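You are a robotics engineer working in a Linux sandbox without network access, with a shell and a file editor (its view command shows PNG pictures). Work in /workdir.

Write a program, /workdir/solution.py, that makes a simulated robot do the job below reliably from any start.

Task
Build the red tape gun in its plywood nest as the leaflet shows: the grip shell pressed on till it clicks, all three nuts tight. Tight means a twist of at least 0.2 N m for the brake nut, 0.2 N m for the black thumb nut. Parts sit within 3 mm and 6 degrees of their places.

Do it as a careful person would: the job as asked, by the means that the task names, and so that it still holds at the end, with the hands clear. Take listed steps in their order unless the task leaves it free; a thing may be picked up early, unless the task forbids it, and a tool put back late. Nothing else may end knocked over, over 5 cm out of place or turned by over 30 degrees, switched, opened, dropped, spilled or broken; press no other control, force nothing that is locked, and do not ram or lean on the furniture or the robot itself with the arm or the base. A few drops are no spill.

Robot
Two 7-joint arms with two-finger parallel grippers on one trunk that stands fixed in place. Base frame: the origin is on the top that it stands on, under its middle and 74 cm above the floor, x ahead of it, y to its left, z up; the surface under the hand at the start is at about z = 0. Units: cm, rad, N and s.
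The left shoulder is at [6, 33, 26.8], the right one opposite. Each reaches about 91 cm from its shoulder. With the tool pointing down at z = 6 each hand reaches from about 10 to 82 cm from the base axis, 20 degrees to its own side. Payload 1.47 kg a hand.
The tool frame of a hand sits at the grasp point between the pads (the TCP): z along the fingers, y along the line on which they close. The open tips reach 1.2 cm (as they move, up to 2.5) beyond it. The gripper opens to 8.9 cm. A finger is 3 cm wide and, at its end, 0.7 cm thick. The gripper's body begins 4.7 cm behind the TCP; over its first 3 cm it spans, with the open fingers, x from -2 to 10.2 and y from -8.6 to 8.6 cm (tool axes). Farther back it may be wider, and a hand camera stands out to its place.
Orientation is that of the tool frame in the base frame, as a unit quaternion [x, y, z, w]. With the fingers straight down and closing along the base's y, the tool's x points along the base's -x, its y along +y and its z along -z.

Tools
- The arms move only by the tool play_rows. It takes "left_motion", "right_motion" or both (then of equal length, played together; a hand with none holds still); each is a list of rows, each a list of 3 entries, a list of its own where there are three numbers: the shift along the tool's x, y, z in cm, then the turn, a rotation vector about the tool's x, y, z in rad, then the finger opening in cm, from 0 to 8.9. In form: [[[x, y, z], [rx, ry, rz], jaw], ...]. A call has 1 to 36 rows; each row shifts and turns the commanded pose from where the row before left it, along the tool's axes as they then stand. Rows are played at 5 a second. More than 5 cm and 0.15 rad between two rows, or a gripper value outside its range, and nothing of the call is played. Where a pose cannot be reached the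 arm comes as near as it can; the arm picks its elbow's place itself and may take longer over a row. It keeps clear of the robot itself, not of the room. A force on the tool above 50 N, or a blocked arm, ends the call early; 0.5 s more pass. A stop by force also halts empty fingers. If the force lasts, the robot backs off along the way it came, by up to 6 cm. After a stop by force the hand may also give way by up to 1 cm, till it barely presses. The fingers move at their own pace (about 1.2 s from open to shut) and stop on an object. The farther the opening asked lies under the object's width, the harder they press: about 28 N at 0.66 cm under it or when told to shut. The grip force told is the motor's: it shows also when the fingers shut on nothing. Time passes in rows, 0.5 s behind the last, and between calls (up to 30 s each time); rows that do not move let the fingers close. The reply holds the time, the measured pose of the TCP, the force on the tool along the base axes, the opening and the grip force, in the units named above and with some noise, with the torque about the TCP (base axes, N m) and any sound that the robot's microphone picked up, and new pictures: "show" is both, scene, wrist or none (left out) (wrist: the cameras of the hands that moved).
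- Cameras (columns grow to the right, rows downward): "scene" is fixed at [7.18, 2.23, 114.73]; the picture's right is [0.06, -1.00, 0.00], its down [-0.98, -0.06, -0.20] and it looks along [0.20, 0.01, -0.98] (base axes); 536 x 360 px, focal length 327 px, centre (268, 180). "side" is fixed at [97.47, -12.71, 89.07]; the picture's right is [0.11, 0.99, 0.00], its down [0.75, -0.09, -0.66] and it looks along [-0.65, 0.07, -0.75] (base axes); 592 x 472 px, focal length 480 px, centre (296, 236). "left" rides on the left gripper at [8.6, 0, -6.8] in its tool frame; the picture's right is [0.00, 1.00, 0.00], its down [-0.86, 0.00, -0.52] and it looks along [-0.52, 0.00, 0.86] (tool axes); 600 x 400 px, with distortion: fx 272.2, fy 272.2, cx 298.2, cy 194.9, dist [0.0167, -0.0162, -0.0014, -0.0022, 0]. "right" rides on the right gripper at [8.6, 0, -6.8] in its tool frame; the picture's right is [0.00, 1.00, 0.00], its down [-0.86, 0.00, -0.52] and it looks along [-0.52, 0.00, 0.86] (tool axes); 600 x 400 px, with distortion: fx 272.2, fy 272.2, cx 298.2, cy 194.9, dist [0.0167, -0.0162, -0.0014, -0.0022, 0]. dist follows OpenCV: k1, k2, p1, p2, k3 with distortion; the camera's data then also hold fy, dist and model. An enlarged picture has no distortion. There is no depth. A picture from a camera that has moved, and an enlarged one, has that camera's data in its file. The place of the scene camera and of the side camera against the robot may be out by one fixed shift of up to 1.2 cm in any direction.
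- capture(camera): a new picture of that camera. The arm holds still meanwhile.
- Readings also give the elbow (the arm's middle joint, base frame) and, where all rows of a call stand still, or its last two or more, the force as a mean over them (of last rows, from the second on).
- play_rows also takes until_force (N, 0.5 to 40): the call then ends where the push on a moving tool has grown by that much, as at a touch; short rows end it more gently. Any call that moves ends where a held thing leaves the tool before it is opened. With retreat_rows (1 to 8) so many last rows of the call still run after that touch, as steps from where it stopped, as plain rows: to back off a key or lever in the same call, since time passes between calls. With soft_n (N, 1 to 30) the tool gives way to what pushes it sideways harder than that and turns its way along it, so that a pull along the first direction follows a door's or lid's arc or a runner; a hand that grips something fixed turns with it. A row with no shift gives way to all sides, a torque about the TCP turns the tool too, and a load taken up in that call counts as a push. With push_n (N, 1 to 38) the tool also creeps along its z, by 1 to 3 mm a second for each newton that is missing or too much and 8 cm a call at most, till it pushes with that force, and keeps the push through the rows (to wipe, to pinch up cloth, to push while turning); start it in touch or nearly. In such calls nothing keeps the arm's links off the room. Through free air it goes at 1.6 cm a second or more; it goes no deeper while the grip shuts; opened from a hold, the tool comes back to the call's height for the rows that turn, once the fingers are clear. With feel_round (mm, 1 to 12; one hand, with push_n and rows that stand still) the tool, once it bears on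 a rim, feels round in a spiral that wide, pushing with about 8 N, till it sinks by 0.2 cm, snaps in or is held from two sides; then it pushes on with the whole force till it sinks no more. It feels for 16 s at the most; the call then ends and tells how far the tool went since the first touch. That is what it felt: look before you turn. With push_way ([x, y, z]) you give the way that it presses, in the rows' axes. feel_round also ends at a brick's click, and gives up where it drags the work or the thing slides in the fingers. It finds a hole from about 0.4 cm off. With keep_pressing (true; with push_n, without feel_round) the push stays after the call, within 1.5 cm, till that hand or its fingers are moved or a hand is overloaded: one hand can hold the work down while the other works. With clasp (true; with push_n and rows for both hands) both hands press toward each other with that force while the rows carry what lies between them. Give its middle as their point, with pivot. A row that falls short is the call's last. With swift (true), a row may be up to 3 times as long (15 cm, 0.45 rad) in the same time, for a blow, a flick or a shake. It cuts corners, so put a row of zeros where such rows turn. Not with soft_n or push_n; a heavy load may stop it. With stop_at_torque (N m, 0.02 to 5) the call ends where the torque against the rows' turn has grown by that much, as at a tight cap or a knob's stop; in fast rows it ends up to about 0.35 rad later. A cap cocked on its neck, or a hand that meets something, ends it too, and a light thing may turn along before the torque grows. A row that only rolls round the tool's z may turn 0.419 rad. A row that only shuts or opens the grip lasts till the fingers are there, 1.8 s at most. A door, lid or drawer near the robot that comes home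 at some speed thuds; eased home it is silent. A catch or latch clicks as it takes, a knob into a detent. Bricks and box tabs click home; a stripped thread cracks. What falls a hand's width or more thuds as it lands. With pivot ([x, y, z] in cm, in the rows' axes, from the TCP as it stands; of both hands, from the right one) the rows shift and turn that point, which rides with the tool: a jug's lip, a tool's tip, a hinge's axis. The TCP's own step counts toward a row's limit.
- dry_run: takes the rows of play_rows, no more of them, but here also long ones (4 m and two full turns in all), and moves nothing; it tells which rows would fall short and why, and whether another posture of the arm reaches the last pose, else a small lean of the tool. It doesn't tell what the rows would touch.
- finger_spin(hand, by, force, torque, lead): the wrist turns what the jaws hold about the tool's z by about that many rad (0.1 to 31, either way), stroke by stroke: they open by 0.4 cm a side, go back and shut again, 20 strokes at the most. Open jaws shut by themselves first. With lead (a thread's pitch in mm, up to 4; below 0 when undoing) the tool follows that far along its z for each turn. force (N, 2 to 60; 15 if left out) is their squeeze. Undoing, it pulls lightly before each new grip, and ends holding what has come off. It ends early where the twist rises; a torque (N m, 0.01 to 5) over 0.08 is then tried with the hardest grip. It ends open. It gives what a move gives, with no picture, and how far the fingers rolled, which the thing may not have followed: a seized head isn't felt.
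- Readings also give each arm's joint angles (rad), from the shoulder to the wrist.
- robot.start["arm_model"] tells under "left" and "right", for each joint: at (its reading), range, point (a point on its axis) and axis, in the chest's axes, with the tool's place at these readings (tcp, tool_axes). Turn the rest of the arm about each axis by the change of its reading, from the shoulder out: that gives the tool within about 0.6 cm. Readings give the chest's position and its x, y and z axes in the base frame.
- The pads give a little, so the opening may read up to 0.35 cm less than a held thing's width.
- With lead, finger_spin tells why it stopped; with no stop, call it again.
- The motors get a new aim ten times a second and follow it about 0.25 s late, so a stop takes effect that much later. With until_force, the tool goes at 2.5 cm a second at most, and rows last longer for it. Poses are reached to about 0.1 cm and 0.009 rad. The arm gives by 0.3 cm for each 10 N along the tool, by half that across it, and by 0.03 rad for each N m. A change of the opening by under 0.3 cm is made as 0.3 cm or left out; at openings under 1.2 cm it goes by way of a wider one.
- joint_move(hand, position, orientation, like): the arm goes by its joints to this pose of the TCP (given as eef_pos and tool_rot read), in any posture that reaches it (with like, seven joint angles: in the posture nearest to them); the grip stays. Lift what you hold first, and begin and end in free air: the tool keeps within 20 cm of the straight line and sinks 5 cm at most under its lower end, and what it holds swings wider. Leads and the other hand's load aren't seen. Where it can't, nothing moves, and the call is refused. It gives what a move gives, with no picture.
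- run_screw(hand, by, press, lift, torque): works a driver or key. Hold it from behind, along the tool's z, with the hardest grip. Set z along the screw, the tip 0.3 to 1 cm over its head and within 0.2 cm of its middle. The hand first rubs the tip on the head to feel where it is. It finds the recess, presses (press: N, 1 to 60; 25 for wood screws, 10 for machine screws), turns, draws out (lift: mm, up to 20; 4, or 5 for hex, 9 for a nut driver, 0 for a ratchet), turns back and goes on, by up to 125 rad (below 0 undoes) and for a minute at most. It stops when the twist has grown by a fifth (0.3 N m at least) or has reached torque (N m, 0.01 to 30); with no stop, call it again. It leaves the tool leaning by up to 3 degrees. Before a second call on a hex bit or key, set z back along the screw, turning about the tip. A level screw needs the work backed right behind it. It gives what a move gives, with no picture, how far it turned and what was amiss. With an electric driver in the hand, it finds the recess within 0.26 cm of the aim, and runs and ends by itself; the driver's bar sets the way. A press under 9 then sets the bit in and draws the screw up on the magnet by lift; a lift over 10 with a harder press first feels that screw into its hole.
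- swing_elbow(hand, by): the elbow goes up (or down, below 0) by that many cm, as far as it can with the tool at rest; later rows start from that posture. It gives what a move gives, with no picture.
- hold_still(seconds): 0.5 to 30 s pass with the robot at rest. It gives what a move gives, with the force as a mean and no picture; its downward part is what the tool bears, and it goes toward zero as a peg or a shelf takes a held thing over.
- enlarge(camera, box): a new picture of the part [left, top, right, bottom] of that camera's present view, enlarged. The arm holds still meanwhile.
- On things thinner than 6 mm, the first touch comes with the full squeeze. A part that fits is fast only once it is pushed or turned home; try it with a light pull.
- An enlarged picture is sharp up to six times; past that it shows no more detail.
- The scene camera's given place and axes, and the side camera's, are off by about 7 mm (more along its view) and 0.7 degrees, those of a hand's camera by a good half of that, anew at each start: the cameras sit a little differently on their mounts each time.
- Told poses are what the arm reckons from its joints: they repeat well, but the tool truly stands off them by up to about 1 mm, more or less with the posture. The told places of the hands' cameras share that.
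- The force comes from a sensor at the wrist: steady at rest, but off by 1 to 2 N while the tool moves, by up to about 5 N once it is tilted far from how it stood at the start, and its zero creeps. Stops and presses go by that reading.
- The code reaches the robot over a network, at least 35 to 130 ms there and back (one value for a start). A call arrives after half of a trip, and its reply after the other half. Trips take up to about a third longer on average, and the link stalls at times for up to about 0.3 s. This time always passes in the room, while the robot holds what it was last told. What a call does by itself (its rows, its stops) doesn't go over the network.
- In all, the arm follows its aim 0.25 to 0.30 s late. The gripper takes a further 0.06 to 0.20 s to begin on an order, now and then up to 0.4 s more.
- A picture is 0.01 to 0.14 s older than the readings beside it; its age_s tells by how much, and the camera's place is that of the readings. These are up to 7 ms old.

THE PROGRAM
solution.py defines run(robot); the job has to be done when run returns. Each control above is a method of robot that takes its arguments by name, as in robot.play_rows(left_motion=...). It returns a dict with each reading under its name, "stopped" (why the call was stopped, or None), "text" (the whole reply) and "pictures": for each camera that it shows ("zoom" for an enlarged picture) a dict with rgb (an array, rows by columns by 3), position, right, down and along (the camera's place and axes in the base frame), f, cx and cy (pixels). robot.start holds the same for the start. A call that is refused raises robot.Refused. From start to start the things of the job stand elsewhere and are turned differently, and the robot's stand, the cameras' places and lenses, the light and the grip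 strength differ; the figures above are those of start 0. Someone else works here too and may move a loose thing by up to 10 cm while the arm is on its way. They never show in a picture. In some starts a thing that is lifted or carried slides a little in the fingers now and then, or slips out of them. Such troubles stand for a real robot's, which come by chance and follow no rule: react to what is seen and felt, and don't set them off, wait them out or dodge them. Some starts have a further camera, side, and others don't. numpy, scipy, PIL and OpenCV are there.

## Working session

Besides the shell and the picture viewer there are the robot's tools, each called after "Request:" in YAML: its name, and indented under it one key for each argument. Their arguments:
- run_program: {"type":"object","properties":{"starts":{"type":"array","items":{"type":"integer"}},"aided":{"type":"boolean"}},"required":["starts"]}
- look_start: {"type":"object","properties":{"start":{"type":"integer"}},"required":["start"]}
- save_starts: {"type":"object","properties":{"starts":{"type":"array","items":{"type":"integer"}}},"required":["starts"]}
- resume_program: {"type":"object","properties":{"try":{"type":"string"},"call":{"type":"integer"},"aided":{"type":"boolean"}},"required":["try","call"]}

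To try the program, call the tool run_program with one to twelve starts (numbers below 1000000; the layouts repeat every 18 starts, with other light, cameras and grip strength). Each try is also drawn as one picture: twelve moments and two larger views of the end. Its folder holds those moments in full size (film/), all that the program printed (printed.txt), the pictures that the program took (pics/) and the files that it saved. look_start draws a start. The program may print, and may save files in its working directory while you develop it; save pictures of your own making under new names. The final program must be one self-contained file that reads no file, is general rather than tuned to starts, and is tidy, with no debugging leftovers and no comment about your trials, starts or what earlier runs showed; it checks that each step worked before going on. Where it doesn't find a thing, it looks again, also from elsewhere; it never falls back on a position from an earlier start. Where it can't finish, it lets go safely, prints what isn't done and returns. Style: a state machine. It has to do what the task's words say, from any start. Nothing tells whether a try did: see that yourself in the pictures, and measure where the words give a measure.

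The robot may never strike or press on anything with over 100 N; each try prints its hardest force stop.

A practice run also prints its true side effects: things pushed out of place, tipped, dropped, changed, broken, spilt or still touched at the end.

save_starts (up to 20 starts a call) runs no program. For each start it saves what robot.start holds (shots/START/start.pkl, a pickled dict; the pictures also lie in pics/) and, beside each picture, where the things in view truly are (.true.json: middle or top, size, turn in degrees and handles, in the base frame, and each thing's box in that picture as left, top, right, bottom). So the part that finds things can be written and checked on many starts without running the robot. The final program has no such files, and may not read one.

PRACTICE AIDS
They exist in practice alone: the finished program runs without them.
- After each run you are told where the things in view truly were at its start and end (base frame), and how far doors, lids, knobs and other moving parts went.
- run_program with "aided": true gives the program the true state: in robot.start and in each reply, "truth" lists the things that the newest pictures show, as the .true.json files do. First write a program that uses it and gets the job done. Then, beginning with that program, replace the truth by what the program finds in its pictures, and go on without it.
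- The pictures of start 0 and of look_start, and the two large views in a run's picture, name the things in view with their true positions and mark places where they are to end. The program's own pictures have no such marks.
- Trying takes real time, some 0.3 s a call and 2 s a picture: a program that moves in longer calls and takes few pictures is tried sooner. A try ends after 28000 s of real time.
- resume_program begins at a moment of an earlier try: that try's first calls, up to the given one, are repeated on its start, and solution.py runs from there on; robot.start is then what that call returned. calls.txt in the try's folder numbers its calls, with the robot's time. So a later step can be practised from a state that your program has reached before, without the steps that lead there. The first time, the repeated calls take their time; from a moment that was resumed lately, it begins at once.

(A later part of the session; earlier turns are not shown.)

```bash
cd /workdir && wc -l dev/src/*.py dev/*.py dev/mains/*.py && cat dev/src/10_geom.py
```

```text
  221 dev/src/10_geom.py
   45 dev/src/20_frame.py
  208 dev/src/25_parts.py
  157 dev/src/30_view.py
   38 dev/src/35_fit.py
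  105 dev/src/37_search.py
  125 dev/src/40_arm.py
  118 dev/src/50_bench.py
    6 dev/build.py
   12 dev/kin_test.py
   13 dev/lib.py
   19 dev/logger.py
   59 dev/m_frame.py
   17 dev/m_frame2.py
   45 dev/m_frame3.py
   35 dev/m_frame4.py
   30 dev/m_p2.py
   37 dev/m_parts.py
   52 dev/meas.py
   13 dev/mont.py
   28 dev/pio.py
   20 dev/sv.py
   26 dev/t_big.py
   22 dev/t_frame.py
   33 dev/t_parts.py
   17 dev/t_seed.py
   29 dev/t_stats.py
    7 dev/t_sum.py
   42 dev/x0.py
   63 dev/mains/survey.py
 1642 total
import functools
import itertools
import math
from dataclasses import dataclass

import cv2
import numpy as np
from scipy.optimize import least_squares
from scipy.spatial.transform import Rotation

UP = np.array([0.0, 0.0, 1.0])
FULL_TURN = 2 * math.pi


# ---------------------------------------------------------------- poses (4 x 4 matrices, cm)

def pose(rotation=None, position=(0.0, 0.0, 0.0)):
    result = np.eye(4)
    if rotation is not None:
        result[:3, :3] = rotation
    result[:3, 3] = position
    return result


def shift(x=0.0, y=0.0, z=0.0):
    return pose(None, (x, y, z))


def turn(x=0.0, y=0.0, z=0.0):
    return pose(cv2.Rodrigues(np.array([x, y, z], float))[0])


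def twist(values):
    """The pose of three shifts and a rotation vector."""
    return shift(*values[:3]) @ turn(*values[3:6])


def inverse(a):
    return pose(a[:3, :3].T, -a[:3, :3].T @ a[:3, 3])


def place(a, points):
    return np.asarray(points, float) @ a[:3, :3].T + a[:3, 3]


def rotation_between(a, b):
    """The rotation vector from pose a to pose b, in a's axes."""
    return Rotation.from_matrix(a[:3, :3].T @ b[:3, :3]).as_rotvec()


def angle_between(a, b):
    return float(np.linalg.norm(rotation_between(a, b)))


def distance(a, b):
    return float(np.linalg.norm(a[:3, 3] - b[:3, 3]))


def blend(a, b, share):
    turned = a @ turn(*(share * rotation_between(a, b)))
    return pose(turned[:3, :3], (1 - share) * a[:3, 3] + share * b[:3, 3])


def in_steps(waypoints, step, swing):
    """The poses after the first waypoint, at most step and swing apart."""
    poses = []
    for a, b in zip(waypoints, waypoints[1:]):
        count = math.ceil(max(distance(a, b) / step, angle_between(a, b) / swing, 1e-6))
        poses += [blend(a, b, (index + 1) / count) for index in range(count)]
    return poses


def heading(a):
    return math.atan2(a[1, 0], a[0, 0])


def wrap(angle):
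    return (angle + math.pi) % FULL_TURN - math.pi


def lean(a):
    """How far a pose's z is off the vertical."""
    return math.acos(min(1.0, max(-1.0, a[2, 2])))


def unit(vectors):
    vectors = np.asarray(vectors, float)
    return vectors / np.maximum(np.linalg.norm(vectors, axis=-1, keepdims=True), 1e-9)


def ring(centre, radius, count=16):
    angles = np.arange(count) * FULL_TURN / count
    return np.asarray(centre, float) + radius * np.c_[np.cos(angles), np.sin(angles)]


def rectangle(x0, x1, y0, y1):
    return np.array([[x0, y0], [x1, y0], [x1, y1], [x0, y1]], float)


def stadium(half_span, radius, count=7):
    """The outline round two circles at y = +-half_span."""
    angles = np.linspace(0, math.pi, count)
    end = np.c_[radius * np.cos(angles), half_span + radius * np.sin(angles)]
    return np.vstack([end, -end])


def strip(a, b, width):
    """The outline of a wall from a to b."""
    a, b = np.asarray(a, float), np.asarray(b, float)
    side = unit([a[1] - b[1], b[0] - a[0]]) * width / 2
    return np.array([a - side, b - side, b + side, a + side])


def at_height(outline, z):
    return np.c_[outline, np.full(len(outline), z)]


# ---------------------------------------------------------------- shapes

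class Shape:
    """A rigid thing: edges that a camera can see, and convex blocks that hide and collide."""

    def __init__(self, spacing=0.25):
        self.spacing = spacing
        self.points = np.zeros((0, 3))
        self.tangents = np.zeros((0, 3))
        self.red = np.zeros(0, bool)
        self.rod_points = np.zeros((0, 4))
        self.planes = np.zeros((0, 1, 4))
        self.hulls = []
        self.corners = np.zeros((0, 3))
        self.skin = np.zeros((0, 3))

    def _add_edge(self, points, tangents):
        self.points = np.vstack([self.points, points])
        self.tangents = np.vstack([self.tangents, unit(tangents)])
        self.red = np.r_[self.red, np.zeros(len(points), bool)]
        return self

    def mark_red(self):
        """The edges so far run anticlockwise round a red face."""
        self.red[:] = True
        return self

    def _steps(self, length, least=1):
        count = max(least, round(length / self.spacing))
        return (np.arange(count) + 0.5) / count

    def line(self, a, b):
        a, b = np.asarray(a, float), np.asarray(b, float)
        steps = self._steps(np.linalg.norm(b - a))[:, None]
        return self._add_edge(a + steps * (b - a), np.tile(b - a, (len(steps), 1)))

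    def path(self, outline, z, closed=True):
        corners = at_height(outline, z)
        for a, b in list(zip(corners, np.roll(corners, -1, 0)))[:None if closed else -1]:
            self.line(a, b)
        return self

    def circle(self, centre, radius, z, start=0.0, sweep=FULL_TURN):
        angles = start + sweep * self._steps(radius * sweep, round(2 * sweep))
        outward = np.c_[np.cos(angles), np.sin(angles)]
        return self._add_edge(at_height(np.asarray(centre) + radius * outward, z),
                              at_height(outward[:, ::-1] * [-1, 1], 0.0))

    def rod(self, centre, radius, z0, z1):
        """The two sides of an upright cylinder, whose places depend on the viewer."""
        heights = z0 + (z1 - z0) * self._steps((z1 - z0) / 1.5)
        rows = [[*centre, z, side * radius] for z in heights for side in (-1, 1)]
        self.rod_points = np.vstack([self.rod_points, rows])
        return self

    def block(self, outline, z0, z1):
        """An upright convex prism; the outline runs anticlockwise."""
        outline = np.asarray(outline, float)
        normals = unit((np.roll(outline, -1, 0) - outline)[:, ::-1] * [1, -1])
        sides = np.c_[normals, np.zeros(len(outline)), -(normals * outline).sum(1)]
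        planes = np.vstack([sides, [0, 0, 1, -z1], [0, 0, -1, z0]])
        faces = max(len(planes), self.planes.shape[1])
        self.planes = np.array([np.resize(block, (faces, 4)) for block in (*self.planes, planes)])
        bottom, top = at_height(outline, z0), at_height(outline, z1)
        self.hulls.append(np.vstack([bottom, top]))
        self.corners = np.vstack(self.hulls)
        for a, b in (*zip(top, bottom), *zip(top, np.roll(top, 1, 0))):
            count = math.ceil(np.linalg.norm(b - a) / max(0.8, 2 * self.spacing))
            self.skin = np.vstack([self.skin, np.linspace(a, b, count, endpoint=False)])
        return self

    def cylinder(self, centre, radius, z0, z1):
        self.circle(centre, radius, z0).circle(centre, radius, z1).rod(centre, radius, z0, z1)
        return self.block(ring(centre, radius), z0, z1)

    def inside(self):
        """Some points spread through the blocks."""
        points = np.random.default_rng(0).uniform(self.corners.min(0), self.corners.max(0), (3000, 3))
        return points[self.gap(points) < -0.02][:80]

    def edges(self, eye):
        """Edge points, tangents and red marks for a viewer at eye, hidden ones included."""
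        axis, radius = self.rod_points[:, :3], self.rod_points[:, 3:]
        toward = (eye - axis) * [1, 1, 0]
        sine = np.clip(radius / np.maximum(np.linalg.norm(toward, axis=1, keepdims=True), 1e-6), -1, 1)
        toward = unit(toward)
        sides = axis + radius * (sine * toward + np.sqrt(1 - sine ** 2) * np.cross(UP, toward))
        return (np.vstack([self.points, sides]), np.vstack([self.tangents, np.tile(UP, (len(sides), 1))]),
                np.r_[self.red, np.zeros(len(sides), bool)])

    def hides(self, points, eye, margin=-0.015):
        """Which points lie behind one of the blocks, grown by margin, as seen from eye."""
        normals, offsets = self.planes[..., :3], self.planes[..., 3:] - margin
        near = normals @ points.T + offsets
        change = near - (normals @ eye)[..., None] - offsets
        share = near / np.where(np.abs(change) < 1e-9, 1e-9, change)
        enter = np.where(change > -1e-9, share, 0.0).max(1)
        leave = np.where(change > -1e-9, 1.0, share).min(1)
        return (np.maximum(enter, 0.0) < np.minimum(leave, 1.0)).any(0)

    def gap(self, points):
        """For each point, no more than its distance from the blocks; negative inside."""
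        return (self.planes[..., :3] @ points.T + self.planes[..., 3:]).max(1).min(0)
```

```bash
cd /workdir && cat dev/src/20_frame.py dev/src/25_parts.py
```

```text
# ---------------------------------------------------------------- the frame and its nest
# The frame's axes: the origin is on the table under the spindle, y runs along the grip, z is up.

FRAME_TOP = 1.2
NEST_TOP = 1.4
NEST_OUTLINE = rectangle(-4.97, 14.78, -8.88, 20.25)
GRIP_MIDDLE, GRIP_TOP = (1.2, 12.5), 2.6
SPINDLE, SPINDLE_TOP = (0.0, 0.0), 9.0
POSTS, POST_TOP = ((6.4, 6.2), (8.2, -3.6)), 7.9
ROLLER_PIN, ROLLER_PIN_TOP = (9.2, 1.2), 7.0
GUIDE_PINS, WIPER_PINS, THIN_PIN_TOP = ((8.4, 4.6), (10.6, 3.8)), ((10.8, -1.4), (11.4, -3.0)), 5.2
FRAME_OUTLINE = np.array([
    [2.09, -1.62], [6.33, -2.4], [6.86, -2.72], [7.22, -4.11], [7.64, -4.55], [8.26, -4.7], [11.69, -4.06],
    [12.26, -3.68], [12.51, -3.08], [11.7, 3.85], [11.52, 4.35], [11.01, 4.82], [7.46, 6.85], [6.81, 7.31],
    [3.02, 8.26]])


def frame_shape():
    shape = Shape(0.2)
    shape.path(FRAME_OUTLINE, FRAME_TOP, closed=False).line((-0.07, 7.09, FRAME_TOP), (-0.8, 2.53, FRAME_TOP))
    shape.circle(SPINDLE, 2.57, FRAME_TOP, 1.95, 3.55).mark_red()
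    for a, b in zip(FRAME_OUTLINE[:-1], FRAME_OUTLINE[1:]):
        beside = 0.3 * unit([b[1] - a[1], a[0] - b[0]])
        shape.block(strip(a + beside, b + beside, 0.36), 1.0, NEST_TOP)
    shape.path(stadium(4.13, 1.57, 13) + GRIP_MIDDLE, GRIP_TOP)
    shape.block(stadium(4.1, 1.6) + GRIP_MIDDLE, FRAME_TOP, GRIP_TOP)
    for along in (-3.3, 3.3):
        stud = np.add(GRIP_MIDDLE, (0, along))
        shape.circle(stud, 0.29, 3.48).block(ring(stud, 0.35, 8), GRIP_TOP, 3.4)
    pins = [(SPINDLE, 0.4, SPINDLE_TOP), (ROLLER_PIN, 0.3, ROLLER_PIN_TOP)]
    pins += [(post, 0.3, POST_TOP) for post in POSTS]
    pins += [(pin, 0.2, THIN_PIN_TOP) for pin in GUIDE_PINS + WIPER_PINS]
    for centre, radius, top in pins:
        shape.circle(centre, radius - 0.1, top).rod(centre, radius, FRAME_TOP + 0.2, top - 0.3)
        shape.block(ring(centre, radius, 8), FRAME_TOP, top - 0.1)
    return shape


def nest_shape():
    shape = Shape(0.5).path(NEST_OUTLINE, NEST_TOP - 0.02)
    for screw in ((9.0, -7.59), (-3.68, -7.59), (-3.68, 18.94)):
        shape.circle(screw, 0.39, NEST_TOP + 0.07)
    return shape.block(NEST_OUTLINE, 0.0, FRAME_TOP - 0.1)


# ---------------------------------------------------------------- the parts
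# A part's origin is the middle of its (first) hole on its underside; z is up when it is fitted.

@dataclass
class Grip:
    """Where the pads pinch a part: the point between them, their line, and how far the tips go past."""
    centre: np.ndarray
    across: np.ndarray
    width: float
    depth: float
    play: float = 1.2


@dataclass
class Colour:
    """Bounds of the hue, the saturation, the brightness, and the share of a thing that has this colour."""
    hue: tuple = (-9.0, 9.0)
    saturation: tuple = (-1.0, 9.0)
    brightness: tuple = (-9.0, 9.0)
    share: tuple = (0.4, 1.0)

    def likeness(self, view):
        result = 1.0
        for tint, (low, high) in zip(view.tints, (self.hue, self.saturation, self.brightness)):
            result = result * np.clip(0.5 + np.minimum(tint - low, high - tint) / 0.15, 0.0, 1.0)
        return result


RED = Colour((-0.8, -0.25), (0.3, 9.0))
GREEN = Colour((0.8, 2.4), (0.18, 9.0))
BLUE = Colour((2.8, 3.9), (0.15, 9.0), share=(0.1, 1.0))
YELLOW = Colour((0.2, 0.55), (0.75, 9.0), share=(0.62, 1.0))
BRASS_CORE = Colour((0.2, 0.55), (0.7, 9.0), share=(0.04, 0.6))
WOOD = Colour((-0.05, 0.3), (0.33, 0.75))
CREAM = Colour((-0.15, 0.45), (0.05, 0.33), share=(0.3, 1.0))
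ANY_COLOUR = Colour()
BLACK = Colour(saturation=(-1.0, 0.3), brightness=(-9.0, -0.2))


@dataclass(eq=False)
class Kind:
    """A kind of thing.

    It looks the same after a turn by period about its z (0: after any turn), and upside down if two_way.
    perch is the height of the rest it is supplied on; tilts are the turns about its x in which it can lie.
    """
    name: str
    shape: Shape
    colour: Colour = None
    period: float = FULL_TURN
    grips: tuple = ()
    two_way: bool = False
    perch: float = 0.0
    tilts: tuple = ()

    def __post_init__(self):
        low, high = self.shape.corners.min(0), self.shape.corners.max(0)
        self.middle = (low + high) / 2
        self.radius = float(np.linalg.norm(self.shape.corners - self.middle, axis=1).max())

    def resting(self, tilt=0.0, floor=0.0):
        """The pose, turned by tilt about its x, with its middle over the origin and its foot on the floor."""
        where = turn(x=tilt) @ shift(*-self.middle)
        return shift(z=floor - place(where, self.shape.corners)[:, 2].min()) @ where


@dataclass(eq=False)
class Thing:
    kind: Kind
    where: np.ndarray

    @property
    def centre(self):
        return place(self.where, self.kind.middle)

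    @property
    def corners(self):
        return place(self.where, self.kind.shape.corners)


def grips_round(height, width, depth, offset=0.0, play=1.2):
    """Grips from every side of a round part, offset from its axis where they take its wall."""
    return tuple(Grip(np.r_[offset * way, height], np.r_[way, 0.0], width, depth, play)
                 for way in ring((0, 0), 1.0, 24))


def grips_across(centre, way, width, depth, play=1.2):
    return tuple(Grip(np.array(centre, float), side * unit([*way, 0.0]), width, depth, play) for side in (1, -1))


def tube_kind(name, colour, radius, hole, height, grips, **more):
    shape = Shape(min(0.2, radius / 4)).cylinder((0, 0), radius, 0.0, height)
    shape.circle((0, 0), hole, height).circle((0, 0), hole, 0.0)
    return Kind(name, shape, colour, 0.0, grips, two_way=True, **more)


def nut_kind(name, colour, hole):
    angles = np.arange(72) * FULL_TURN / 72
    lobes = (1.25 + 0.07 * np.cos(12 * angles))[:, None] * ring((0, 0), 1.0, 72)
    shape = Shape(0.12).path(lobes, 1.43).path(lobes, 0.07).block(ring((0, 0), 1.18), 0.0, 1.5)
    shape.circle((0, 0), 0.75, 1.5).circle((0, 0), hole, 1.5)
    return Kind(name, shape, colour, FULL_TURN / 12, grips_round(0.85, 2.58, 0.6), tilts=(math.pi / 2,))


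def blade_kind(name, colour, span, bend, tip):
    """Two tubes, span apart and joined by a web, with a bent tail on the second."""
    height, shape = 5.0, Shape(0.15)
    for centre in ((0, 0), (span, 0)):
        shape.cylinder(centre, 0.55, 0.0, height).circle(centre, 0.25, height).circle(centre, 0.25, 0.0)
    root = np.array([span, 0]) + 0.53 * unit(np.subtract(bend, (span, 0)))
    for wall in (strip((0.53, 0), (span - 0.53, 0), 0.25), strip(root, bend, 0.17), strip(bend, tip, 0.17)):
        shape.block(wall, 0.0, height)
        for z in (0.0, height):
            shape.path(wall[:2], z, closed=False).path(wall[2:], z, closed=False)
    shape.rod(tip, 0.085, 0.0, height)
    length = math.hypot(*tip)
    end_to_end = (*(unit(tip) * (length - 0.5) / 2), height / 2)
    grips = grips_across((span / 2, 0, 3.9), (0, 1), 1.1, 0.9) + grips_across(end_to_end, tip, length + 0.6, 0.6)
    return Kind(name, shape, colour, FULL_TURN, grips, tilts=(1.57, -1.57, 1.3, -1.3, 1.84, -1.84, math.pi))


def shell_kind():
    shape = Shape(0.25).path(stadium(4.1, 1.56, 13), 1.75).path(stadium(4.1, 1.7, 13), 0.05)
    shape.block(stadium(4.1, 1.66), 0.0, 1.7)
    return Kind("grip shell", shape, BLACK, math.pi, grips_across((0, 0, 1.0), (1, 0), 3.4, 0.6))


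def plate_kind():
    outline = np.array([
        [-3.01, 6.06], [-3.37, 5.92], [-3.68, 5.64], [-3.85, 5.28], [-3.87, 4.76], [-3.45, 2.45], [-2.92, 1.43],
        [-2.52, 0.12], [-2.4, -1.31], [-2.52, -2.5], [-2.11, -4.8], [-1.95, -5.34], [-1.55, -5.74], [-1.2, -5.87],
        [-0.79, -5.88], [2.39, -5.28], [2.69, -5.17], [3.01, -4.94], [3.26, -4.59], [3.32, -3.97], [2.56, 2.55],
        [2.38, 3.12], [1.91, 3.59], [-2.47, 6.04], [-2.68, 6.08]])
    shape = Shape(0.2).path(outline, 0.3)
    for hole, radius in ((POSTS[0], 0.36), (POSTS[1], 0.36), (ROLLER_PIN, 0.39)):
        shape.circle(np.subtract(hole, ROLLER_PIN), radius, 0.3)
    shape.block(outline[[0, 3, 5, 6, 20, 22]], 0.0, 0.28).block(outline[[6, 8, 11, 14, 17, 19, 20]], 0.0, 0.28)
    grips = grips_across((0.2, -0.3, 0.15), (0.993, 0.116), 5.4, 0.5)
    return Kind("side plate", shape, RED, FULL_TURN, grips, perch=1.2)


def hub_kind():
    shape = Shape(0.25).circle((0, 0), 4.3, 0.15).block(ring((0, 0), 4.3), 0.0, 0.13)
    shape.cylinder((0, 0), 3.66, 0.15, 2.95).circle((0, 0), 3.52, 2.95)
    shape.circle((0, 0), 1.1, 4.0).circle((0, 0), 0.45, 4.0).rod((0, 0), 1.1, 3.0, 4.0)
    shape.block(ring((0, 0), 1.1), 2.95, 4.0)
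    return Kind("tape hub", shape, BLACK, 0.0, grips_round(3.55, 2.2, 0.4) + grips_round(2.2, 7.32, 0.6))


def roll_kind():
    height, outer, inner = 4.8, ring((0, 0), 4.6), ring((0, 0), 3.87)
    shape = Shape(0.3).rod((0, 0), 4.6, 0.0, height)
    for radius in (4.6, 4.01, 3.8):
        shape.circle((0, 0), radius, height).circle((0, 0), radius, 0.0)
    for index in range(len(outer)):
        shape.block([inner[index - 1], outer[index - 1], outer[index], inner[index]], 0.0, height)
    return Kind("tape roll", shape, BLUE, 0.0, grips_round(4.0, 1.11, 0.7, offset=4.05), two_way=True)


def board_kind():
    outline = rectangle(-11.75, 11.75, -9.5, 9.5)
    shape = Shape(0.4).path(outline, BOARD_TOP).block(outline, 0.0, BOARD_TOP - 0.02)
    for peg in ((8.7, 6.5), (8.7, 0.5), (8.7, -5.95), (-0.3, 6.0), (1.2, -1.45), (-8.3, 0.1)):
        shape.block(ring(peg, 0.22, 6), BOARD_TOP, 2.4)
    for pedestal, radius, rim in (((-8.3, 6.0), 1.2, 1.8), ((-8.3, -5.75), 0.8, 1.1)):
        shape.block(ring(pedestal, radius, 8), BOARD_TOP, 1.75).circle(pedestal, rim, 2.2)
    return Kind("peg board", shape, WOOD, math.pi)


def plate_rest_kind():
    shape = Shape(0.4).block(rectangle(-0.4, 0.4, -2.55, 2.55), 0.0, 1.15)
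    for bar in (rectangle(-3.9, 3.9, 2.55, 3.3), rectangle(-3.9, 3.9, -3.3, -2.55)):
        shape.block(bar, 0.0, 1.15)
    return Kind("plate rest", shape)


def leaflet_kind():
    """The leaflet on its stand; its own y is up and its z runs along its foot."""
    foot, top, half = (0.0, 0.1), (13.9, 26.3), 21.0
    corners = [(*foot, -half), (*foot, half), (*top, half), (*top, -half)]
    shape = Shape(0.8).block([(0.05, 0.0), (19.3, 0.0), (14.0, 26.3)], -half, half)
    for a, b in zip(corners, corners[1:] + corners[:1]):
        shape.line(a, b)
    return Kind("leaflet", shape)


LYING = (math.pi / 2, 1.19)
BOARD_TOP = 1.0
SHELL = shell_kind()
WIPER = blade_kind("tape wiper", GREEN, 1.709, (3.73, -0.24), (6.17, 0.04))
GUIDE = blade_kind("tape guide", ANY_COLOUR, 2.341, (3.39, -0.76), (3.91, -1.73))
ROLLER = tube_kind("rubber roller", ANY_COLOUR, 1.4, 0.35, 5.0, grips_round(3.9, 2.8, 0.9, play=1.0), tilts=LYING)
SLEEVE = tube_kind("spacer sleeve", CREAM, 0.65, 0.35, 5.2, grips_round(4.1, 1.3, 0.9), tilts=LYING)
PLATE = plate_kind()
THUMB_NUT = nut_kind("black thumb nut", BRASS_CORE, 0.33)
PAD = tube_kind("brake pad", CREAM, 1.8, 0.45, 0.4, grips_round(0.2, 3.6, 0.4), perch=1.8)
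HUB = hub_kind()
ROLL = roll_kind()
SPRING = tube_kind("brake spring", ANY_COLOUR, 0.68, 0.52, 1.2, grips_round(0.7, 1.36, 0.5), tilts=LYING[:1])
WASHER = tube_kind("brass washer", YELLOW, 1.1, 0.45, 0.4, grips_round(0.2, 2.2, 0.4), perch=1.8)
BRAKE_NUT = nut_kind("brake nut", YELLOW, 0.43)
FRAME = Kind("frame", frame_shape(), RED)
NEST = Kind("nest", nest_shape())
BOARD = board_kind()
PLATE_REST = plate_rest_kind()
LEAFLET = leaflet_kind()
```

```bash
cd /workdir && cat dev/src/30_view.py dev/src/35_fit.py dev/src/37_search.py
```

```text
# ---------------------------------------------------------------- pictures and edge fitting

REDNESS = np.array([1.0, -1.5, 0.5])
DIRECTIONS = 8


def in_sight(points, eye, things):
    """Which points are not behind one of the things, as seen from eye."""
    seen = np.ones(len(points), bool)
    rays = unit(points - eye)
    for thing in things:
        near = seen & (np.linalg.norm(np.cross(rays, thing.centre - eye), axis=1) < thing.kind.radius)
        if near.any():
            back = inverse(thing.where)
            seen[near] = ~thing.kind.shape.hides(place(back, points[near]), place(back, eye))
    return seen


class View:
    """An undistorted picture, the pose of its camera, and the hand and things that may stand in its way."""

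    def __init__(self, picture, camera, hand, things):
        self.camera, self.hand, self.things = camera, hand, things
        self.focal = picture["f"]
        self.centre = np.array([picture["cx"], picture["cy"]]) - 0.5
        self.rgb = cv2.GaussianBlur(picture["rgb"].astype(np.float32), (0, 0), 0.9)
        sharp = self.rgb - 0.6 * cv2.GaussianBlur(self.rgb, (0, 0), 2.5)
        self.slopes = (cv2.Sobel(sharp, -1, 1, 0, scale=0.125), cv2.Sobel(sharp, -1, 0, 1, scale=0.125))
        self.noise = max(0.2, float(np.median(np.linalg.norm(self.slopes[0][::3, ::3], axis=2))))
        self.responses = {}

    def tints(self):
        """Per pixel: the hue, the saturation and the brightness against the grey table."""
        logs = np.log(self.rgb + 8.0)
        chroma = np.stack([logs[..., 0] - logs[..., 2], 2 * logs[..., 1] - logs[..., 0] - logs[..., 2]], -1)
        chroma *= np.float32([1.0, 0.577])
        grey = np.linalg.norm(chroma, axis=2) < 0.25
        if grey.any():
            chroma -= np.median(chroma[grey], axis=0)
        light = logs.mean(2)
        hue = (np.arctan2(chroma[..., 1], chroma[..., 0]) + 1.5) % FULL_TURN - 1.5
        return hue, np.linalg.norm(chroma, axis=2), light - np.median(light)

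    def edge_field(self):
        """Per pixel: an edge's strength (0 to 1), and that times the cosine and sine of twice its direction."""
        uu, uv, vv = ((a * b).sum(2) for a, b in itertools.combinations_with_replacement(self.slopes, 2))
        return np.array([uu + vv, uu - vv, 2 * uv]) / (uu + vv + (3 * self.noise) ** 2)

    def unexplained(self, floor):
        """Per pixel: 0 where a known thing shows, else 1; of things no higher than floor, only the rims count."""
        mask = np.ones(self.rgb.shape[:2], np.float32)
        for thing in (self.hand, *self.things):
            for hull in thing.kind.shape.hulls:
                points = place(thing.where, hull)
                outline = cv2.convexHull(np.clip(self.project(points), -5000, 5000).astype(np.int32))
                cv2.polylines(mask, [outline], True, 0.0, 7)
                if points[:, 2].max() > floor:
                    cv2.fillConvexPoly(mask, outline, 0.0)
        return mask

    def edge_response(self, pixels, normals, tolerance):
        """How much more than round about there is an edge of these normals within tolerance (px) of the pixels."""
        size = max(1, round(tolerance))
        if size not in self.responses:
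            _, cosine, sine = self.edge_field
            disc = cv2.getStructuringElement(cv2.MORPH_ELLIPSE, (2 * size - 1, 2 * size - 1))
            layers = []
            for angle in np.arange(DIRECTIONS) * FULL_TURN / DIRECTIONS:
                layer = cv2.dilate(np.maximum(0, cosine * math.cos(angle) + sine * math.sin(angle)) ** 2, disc)
                layers.append(np.pad(layer - cv2.blur(layer, (6 * size + 9, 6 * size + 9)), 1).astype(np.float16))
            self.responses[size] = np.array(layers)
        layers = self.responses[size]
        direction = np.round(np.arctan2(normals[:, 1], normals[:, 0]) * DIRECTIONS / math.pi).astype(int) % DIRECTIONS
        index = np.clip(pixels + 1.5, 0, np.array(layers.shape[:0:-1]) - 1).astype(int)
        return layers[direction, index[..., 1], index[..., 0]].astype(np.float32)

    def project(self, points):
        local = place(inverse(self.camera), points)
        return self.centre + self.focal * local[..., :2] / np.maximum(local[..., 2:], 0.5)

    def pixels_per_cm(self, point):
        return self.focal / max(1.0, float(place(inverse(self.camera), point)[2]))

    def contains(self, pixels, border=3):
        height, width = self.rgb.shape[:2]
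        return ((pixels >= border) & (pixels < [width - border, height - border])).all(-1)

    def sees(self, points, skip=None):
        """Which points are in the picture and not behind anything other than the shape skip."""
        seen = self.contains(self.project(points))
        blockers = [thing for thing in (self.hand, *self.things) if thing.kind.shape is not skip]
        seen[seen] = in_sight(points[seen], self.camera[:3, 3], blockers)
        return seen

    def visible_edges(self, shape, where, blocked=True):
        """The shape's edge points that show (own frame), their pixels, picture normals and red marks."""
        eye = place(inverse(where), self.camera[:3, 3])
        points, tangents, red = shape.edges(eye)
        keep = ~shape.hides(points, eye)
        if blocked:
            keep &= self.sees(place(where, points), skip=shape)
        points, tangents = points[keep], tangents[keep]
        pixels = self.project(place(where, points))
        along = unit(self.project(place(where, points + 0.01 * tangents)) - pixels)
        return points, pixels, along[:, ::-1] * [1, -1], red[keep]

    def sample(self, image, pixels):
        pixels = pixels.astype(np.float32)
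        return cv2.remap(image, pixels[..., 0], pixels[..., 1], cv2.INTER_LINEAR,
                         borderMode=cv2.BORDER_REPLICATE)

    def edges_across(self, pixels, normals, red, reach, count=4):
        """The strongest picture edges along each normal: their offsets (px) and strengths (0 to 1)."""
        steps = np.arange(-math.ceil(reach) - 1, math.ceil(reach) + 2)
        line = pixels[:, None] + steps[:, None] * normals[:, None]
        aside = 1.5 * (normals[:, ::-1] * [1, -1])[:, None]
        du, dv = (sum(self.sample(slope, line + k * aside) for k in (-1, 0, 1)) / 3 for slope in self.slopes)
        nu, nv = normals[:, 0, None, None], normals[:, 1, None, None]
        rise = du * nu + dv * nv
        across = np.linalg.norm(rise, axis=2)
        level = across - np.linalg.norm(du * nv - dv * nu, axis=2)
        across[red] = level[red] = rise[red] @ REDNESS
        before, here, after = across[:, :-2], across[:, 1:-1], across[:, 2:]
        level = np.where((here >= before) & (here > after), level[:, 1:-1], 0.0)
        level = np.where(level > np.maximum(self.noise, 0.12 * level.max(1, keepdims=True)), level, 0.0)
        offsets = steps[1:-1] + 0.5 * (before - after) / np.minimum(before - 2 * here + after, -1e-6)
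        best = np.argsort(-level, axis=1)[:, :count]
        level = np.take_along_axis(level, best, 1)
        offsets = np.where(level > 0, np.take_along_axis(offsets, best, 1), 1e3)
        return offsets, level ** 2 / (level ** 2 + (3 * self.noise) ** 2)


class Match:
    """A shape's edges paired with the picture edges near them in one view."""

    def __init__(self, view, shape, where, reach):
        self.view = view
        self.points, self.pixels, self.normals, red = view.visible_edges(shape, where)
        self.scale = view.pixels_per_cm(place(where, shape.corners.mean(0)))
        if len(self.points):
            self.offsets, self.strengths = view.edges_across(self.pixels, self.normals, red,
                                                             max(3.0, reach * self.scale))

    def moved(self, where):
        """How far (px) each edge point has gone along its normal with the shape at where."""
        return ((self.view.project(place(where, self.points)) - self.pixels) * self.normals).sum(1)

    def errors(self, moved, blur):
        """The offset of the likeliest picture edge of each point, and how far it is trusted."""
        misses = self.offsets - moved[:, None]
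        trust = self.strengths / (1 + (misses / max(1.0, blur * self.scale)) ** 2) ** 2
        best = trust.argmax(1)[:, None]
        return np.take_along_axis(misses, best, 1)[:, 0], np.take_along_axis(trust, best, 1)[:, 0]


def adjust(views, shape, locate, spread, blurs, first=0.0):
    """Fit parameters (expected to be zero within spread) to a shape's edges in the views.

    locate(values, index) sets the camera of view index, if that is unknown too, and gives the shape's pose.
    The blurs (cm) tell from round to round how far off an edge may be. The second result is the share of
    the shape's edges that the pictures bear out.
    """
    spread = np.asarray(spread, float)
    values, nudges = first + np.zeros(len(spread)), 1e-5 * np.eye(len(spread))
    trusts = []
    for blur in blurs:
        matches = [Match(view, shape, locate(values, index), 3 * blur) for index, view in enumerate(views)]
        seen = [(index, match) for index, match in enumerate(matches) if len(match.points)]
        slopes = {index: np.array([match.moved(locate(values + nudge, index)) for nudge in nudges]).T / 1e-5
                  for index, match in seen}
        step = np.zeros(len(spread))
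        for _ in range(4):
            normal, pull, trusts = np.diag(spread ** -2), -values / spread ** 2, []
            for index, match in seen:
                moved = slopes[index] @ step
                miss, trust = match.errors(moved, blur)
                weight = trust / max(1.5, blur * match.scale) ** 2
                normal += slopes[index].T @ (weight[:, None] * slopes[index])
                pull += slopes[index].T @ (weight * (miss + moved))
                trusts.extend(trust)
            step = np.linalg.solve(normal, pull)
        values += step
    return values, float(np.sum(trusts)) / (len(trusts) + 15)


def fit(kind, where, views, spread, blurs=(0.2, 0.1, 0.05, 0.03), axes=None):
    """A thing's pose fitted to the views, and its score. It may shift along and turn about the given axes."""
    pivot = pose(None if axes is None else axes[:3, :3], place(where, kind.middle))
    within = inverse(pivot) @ where
    values, score = adjust(views, kind.shape, lambda values, _: pivot @ twist(values) @ within, spread, blurs)
    return pivot @ twist(values) @ within, score


# ---------------------------------------------------------------- searching the views for a kind of thing

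SEED_CELL = 0.4
STANDING = (0.3, 0.3, 0.03, 0.003, 0.003, 0.1)
LOOSE = (0.4, 0.4, 0.4, 0.15, 0.15, 0.15)


def seeds_for(kind, views, area, count):
    """The spots of the area (its two corners) where the views best show an unknown thing of the kind's colour.

    A thing has edges in several directions, unlike a shadow's border or the rim of the table.
    """
    xs, ys = (np.arange(low, high, SEED_CELL) for low, high in zip(*area))
    grid = np.stack(np.broadcast_arrays(xs[:, None], ys[None, :], kind.perch + kind.middle[2] + 0.3), -1)
    total, weight = np.zeros(grid.shape[:2]), np.full(grid.shape[:2], 0.3)
    spread = max(0.6, 0.45 * kind.radius) / SEED_CELL
    for view in views:
        pixels = view.project(grid)
        inside = view.contains(pixels)
        if inside.any():
            free = view.unexplained(0.0 if kind is BOARD else NEST_TOP)
            layers = np.dstack([np.ones_like(free), kind.colour.likeness(view), *view.edge_field]) * free[..., None]
            layers = view.sample(cv2.blur(layers, (5, 5)), pixels) * inside[..., None]
            seen, colour, edges, cosine, sine = cv2.GaussianBlur(layers, (0, 0), spread).transpose(2, 0, 1)
            total += np.sqrt(colour * np.maximum(0.0, edges - np.hypot(cosine, sine) - 0.03 * seen))
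            weight += seen
    level, seeds = total / weight, []
    while len(seeds) < count and level.max() > 0.02:
        seeds.append(grid.reshape(-1, 3)[level.argmax()] * [1, 1, 0])
        level[np.linalg.norm((grid - seeds[-1])[..., :2], axis=2) < max(2.2, kind.radius)] = 0.0
    return seeds


def best_pose(kind, rest, views, seed, reach, cell, yaws=None):
    """The best of the poses on a grid round seed, as (score, pose); rest is the pose at the origin."""
    steps = np.arange(-reach, reach + cell / 2, cell)
    offsets = np.array([(x, y, 0.0) for x in steps for y in steps])
    if yaws is None:
        period = kind.period if lean(rest) < 0.01 else FULL_TURN
        yaws = np.linspace(0, period, max(1, math.ceil(period * kind.radius / (1.5 * cell))), endpoint=False)
    best = (-1.0, None)
    for yaw in yaws:
        where = shift(*seed) @ turn(z=yaw) @ rest
        total, weight = np.zeros(len(offsets)), 30
        for view in views:
            points, _, normals, _ = view.visible_edges(kind.shape, where)
            pick = np.linspace(0, len(points) - 1, min(len(points), 90)).astype(int)
            if len(pick) > 10:
                tolerance = 0.7 * cell * view.pixels_per_cm(seed)
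                pixels = view.project(place(where, points[pick]) + offsets[:, None])
                total += view.edge_response(pixels, normals[pick], tolerance).sum(1)
                weight += len(pick)
        if total.max() / weight > best[0]:
            best = (total.max() / weight, shift(*offsets[total.argmax()]) @ where)
    return best


def colour_share(kind, where, views):
    """How much of a thing's outline is filled with its kind's colour."""
    points = place(where, kind.shape.inside)
    shares = [view.sample(kind.colour.likeness(view), view.project(points[view.sees(points, kind.shape)])[None])
              for view in views if view.sees(points, kind.shape).any()]
    return float(np.mean(np.hstack(shares))) if shares else 0.0


def find_at(kind, views, seed, rests):
    """The best fit of a kind near seed in one of the rests, as (score, pose)."""
    near = [view for view in views if view.contains(view.project(seed + UP), 10)]
    cell = 0.05 * kind.radius + 0.11
    trials = [best_pose(kind, rest, near, seed, 1.0 + 0.6 * kind.radius, cell) for rest in rests]
    best = (0.0, None)
    for score, where in sorted(trials, key=lambda trial: -trial[0])[:3]:
        if score > 0.1:
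            spread = STANDING if lean(where) < 0.01 else LOOSE
            where, score = fit(kind, where, near, spread, (cell, 0.6 * cell, 0.09, 0.07))
            low, high = kind.colour.share
            if score > best[0] and low <= colour_share(kind, where, near) <= high:
                best = (score, where)
    return best


def calibrate(views, frame, mount):
    """The camera's true mount and the frame's pose that fit views from several sides, and the fit's score."""
    targets = []
    for view in views:
        _, where = best_pose(FRAME, turn(z=heading(frame)), [view], frame[:3, 3], 2.5, 0.3, (-0.03, 0.0, 0.03))
        where, _ = fit(FRAME, frame if where is None else where, [view], [1, 1, 1, 0.02, 0.02, 0.03],
                       (0.4, 0.25, 0.15, 0.08))
        targets.append(view.project(place(where, FRAME.shape.corners)))
    spread = np.array([1.0, 1.0, 0.03, 0.002, 0.002, 0.05, 0.6, 0.6, 0.6, 0.012, 0.012, 0.012])

    def locate(values, index):
        views[index].camera = views[index].hand.where @ mount @ twist(values[6:])
        return frame @ twist(values[:6])

    def misses(values):
        corners = [place(locate(values, index), FRAME.shape.corners) for index in range(len(views))]
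        pixels = [view.project(points) - target for view, points, target in zip(views, corners, targets)]
        return np.r_[np.ravel(pixels) / 10, values / spread]

    first = least_squares(misses, np.zeros(12), loss="soft_l1", x_scale=spread).x
    values, score = adjust(views, FRAME.shape, locate, spread, (0.15, 0.08, 0.05, 0.03), first)
    return mount @ twist(values[6:]), frame @ twist(values[:6]), score
```

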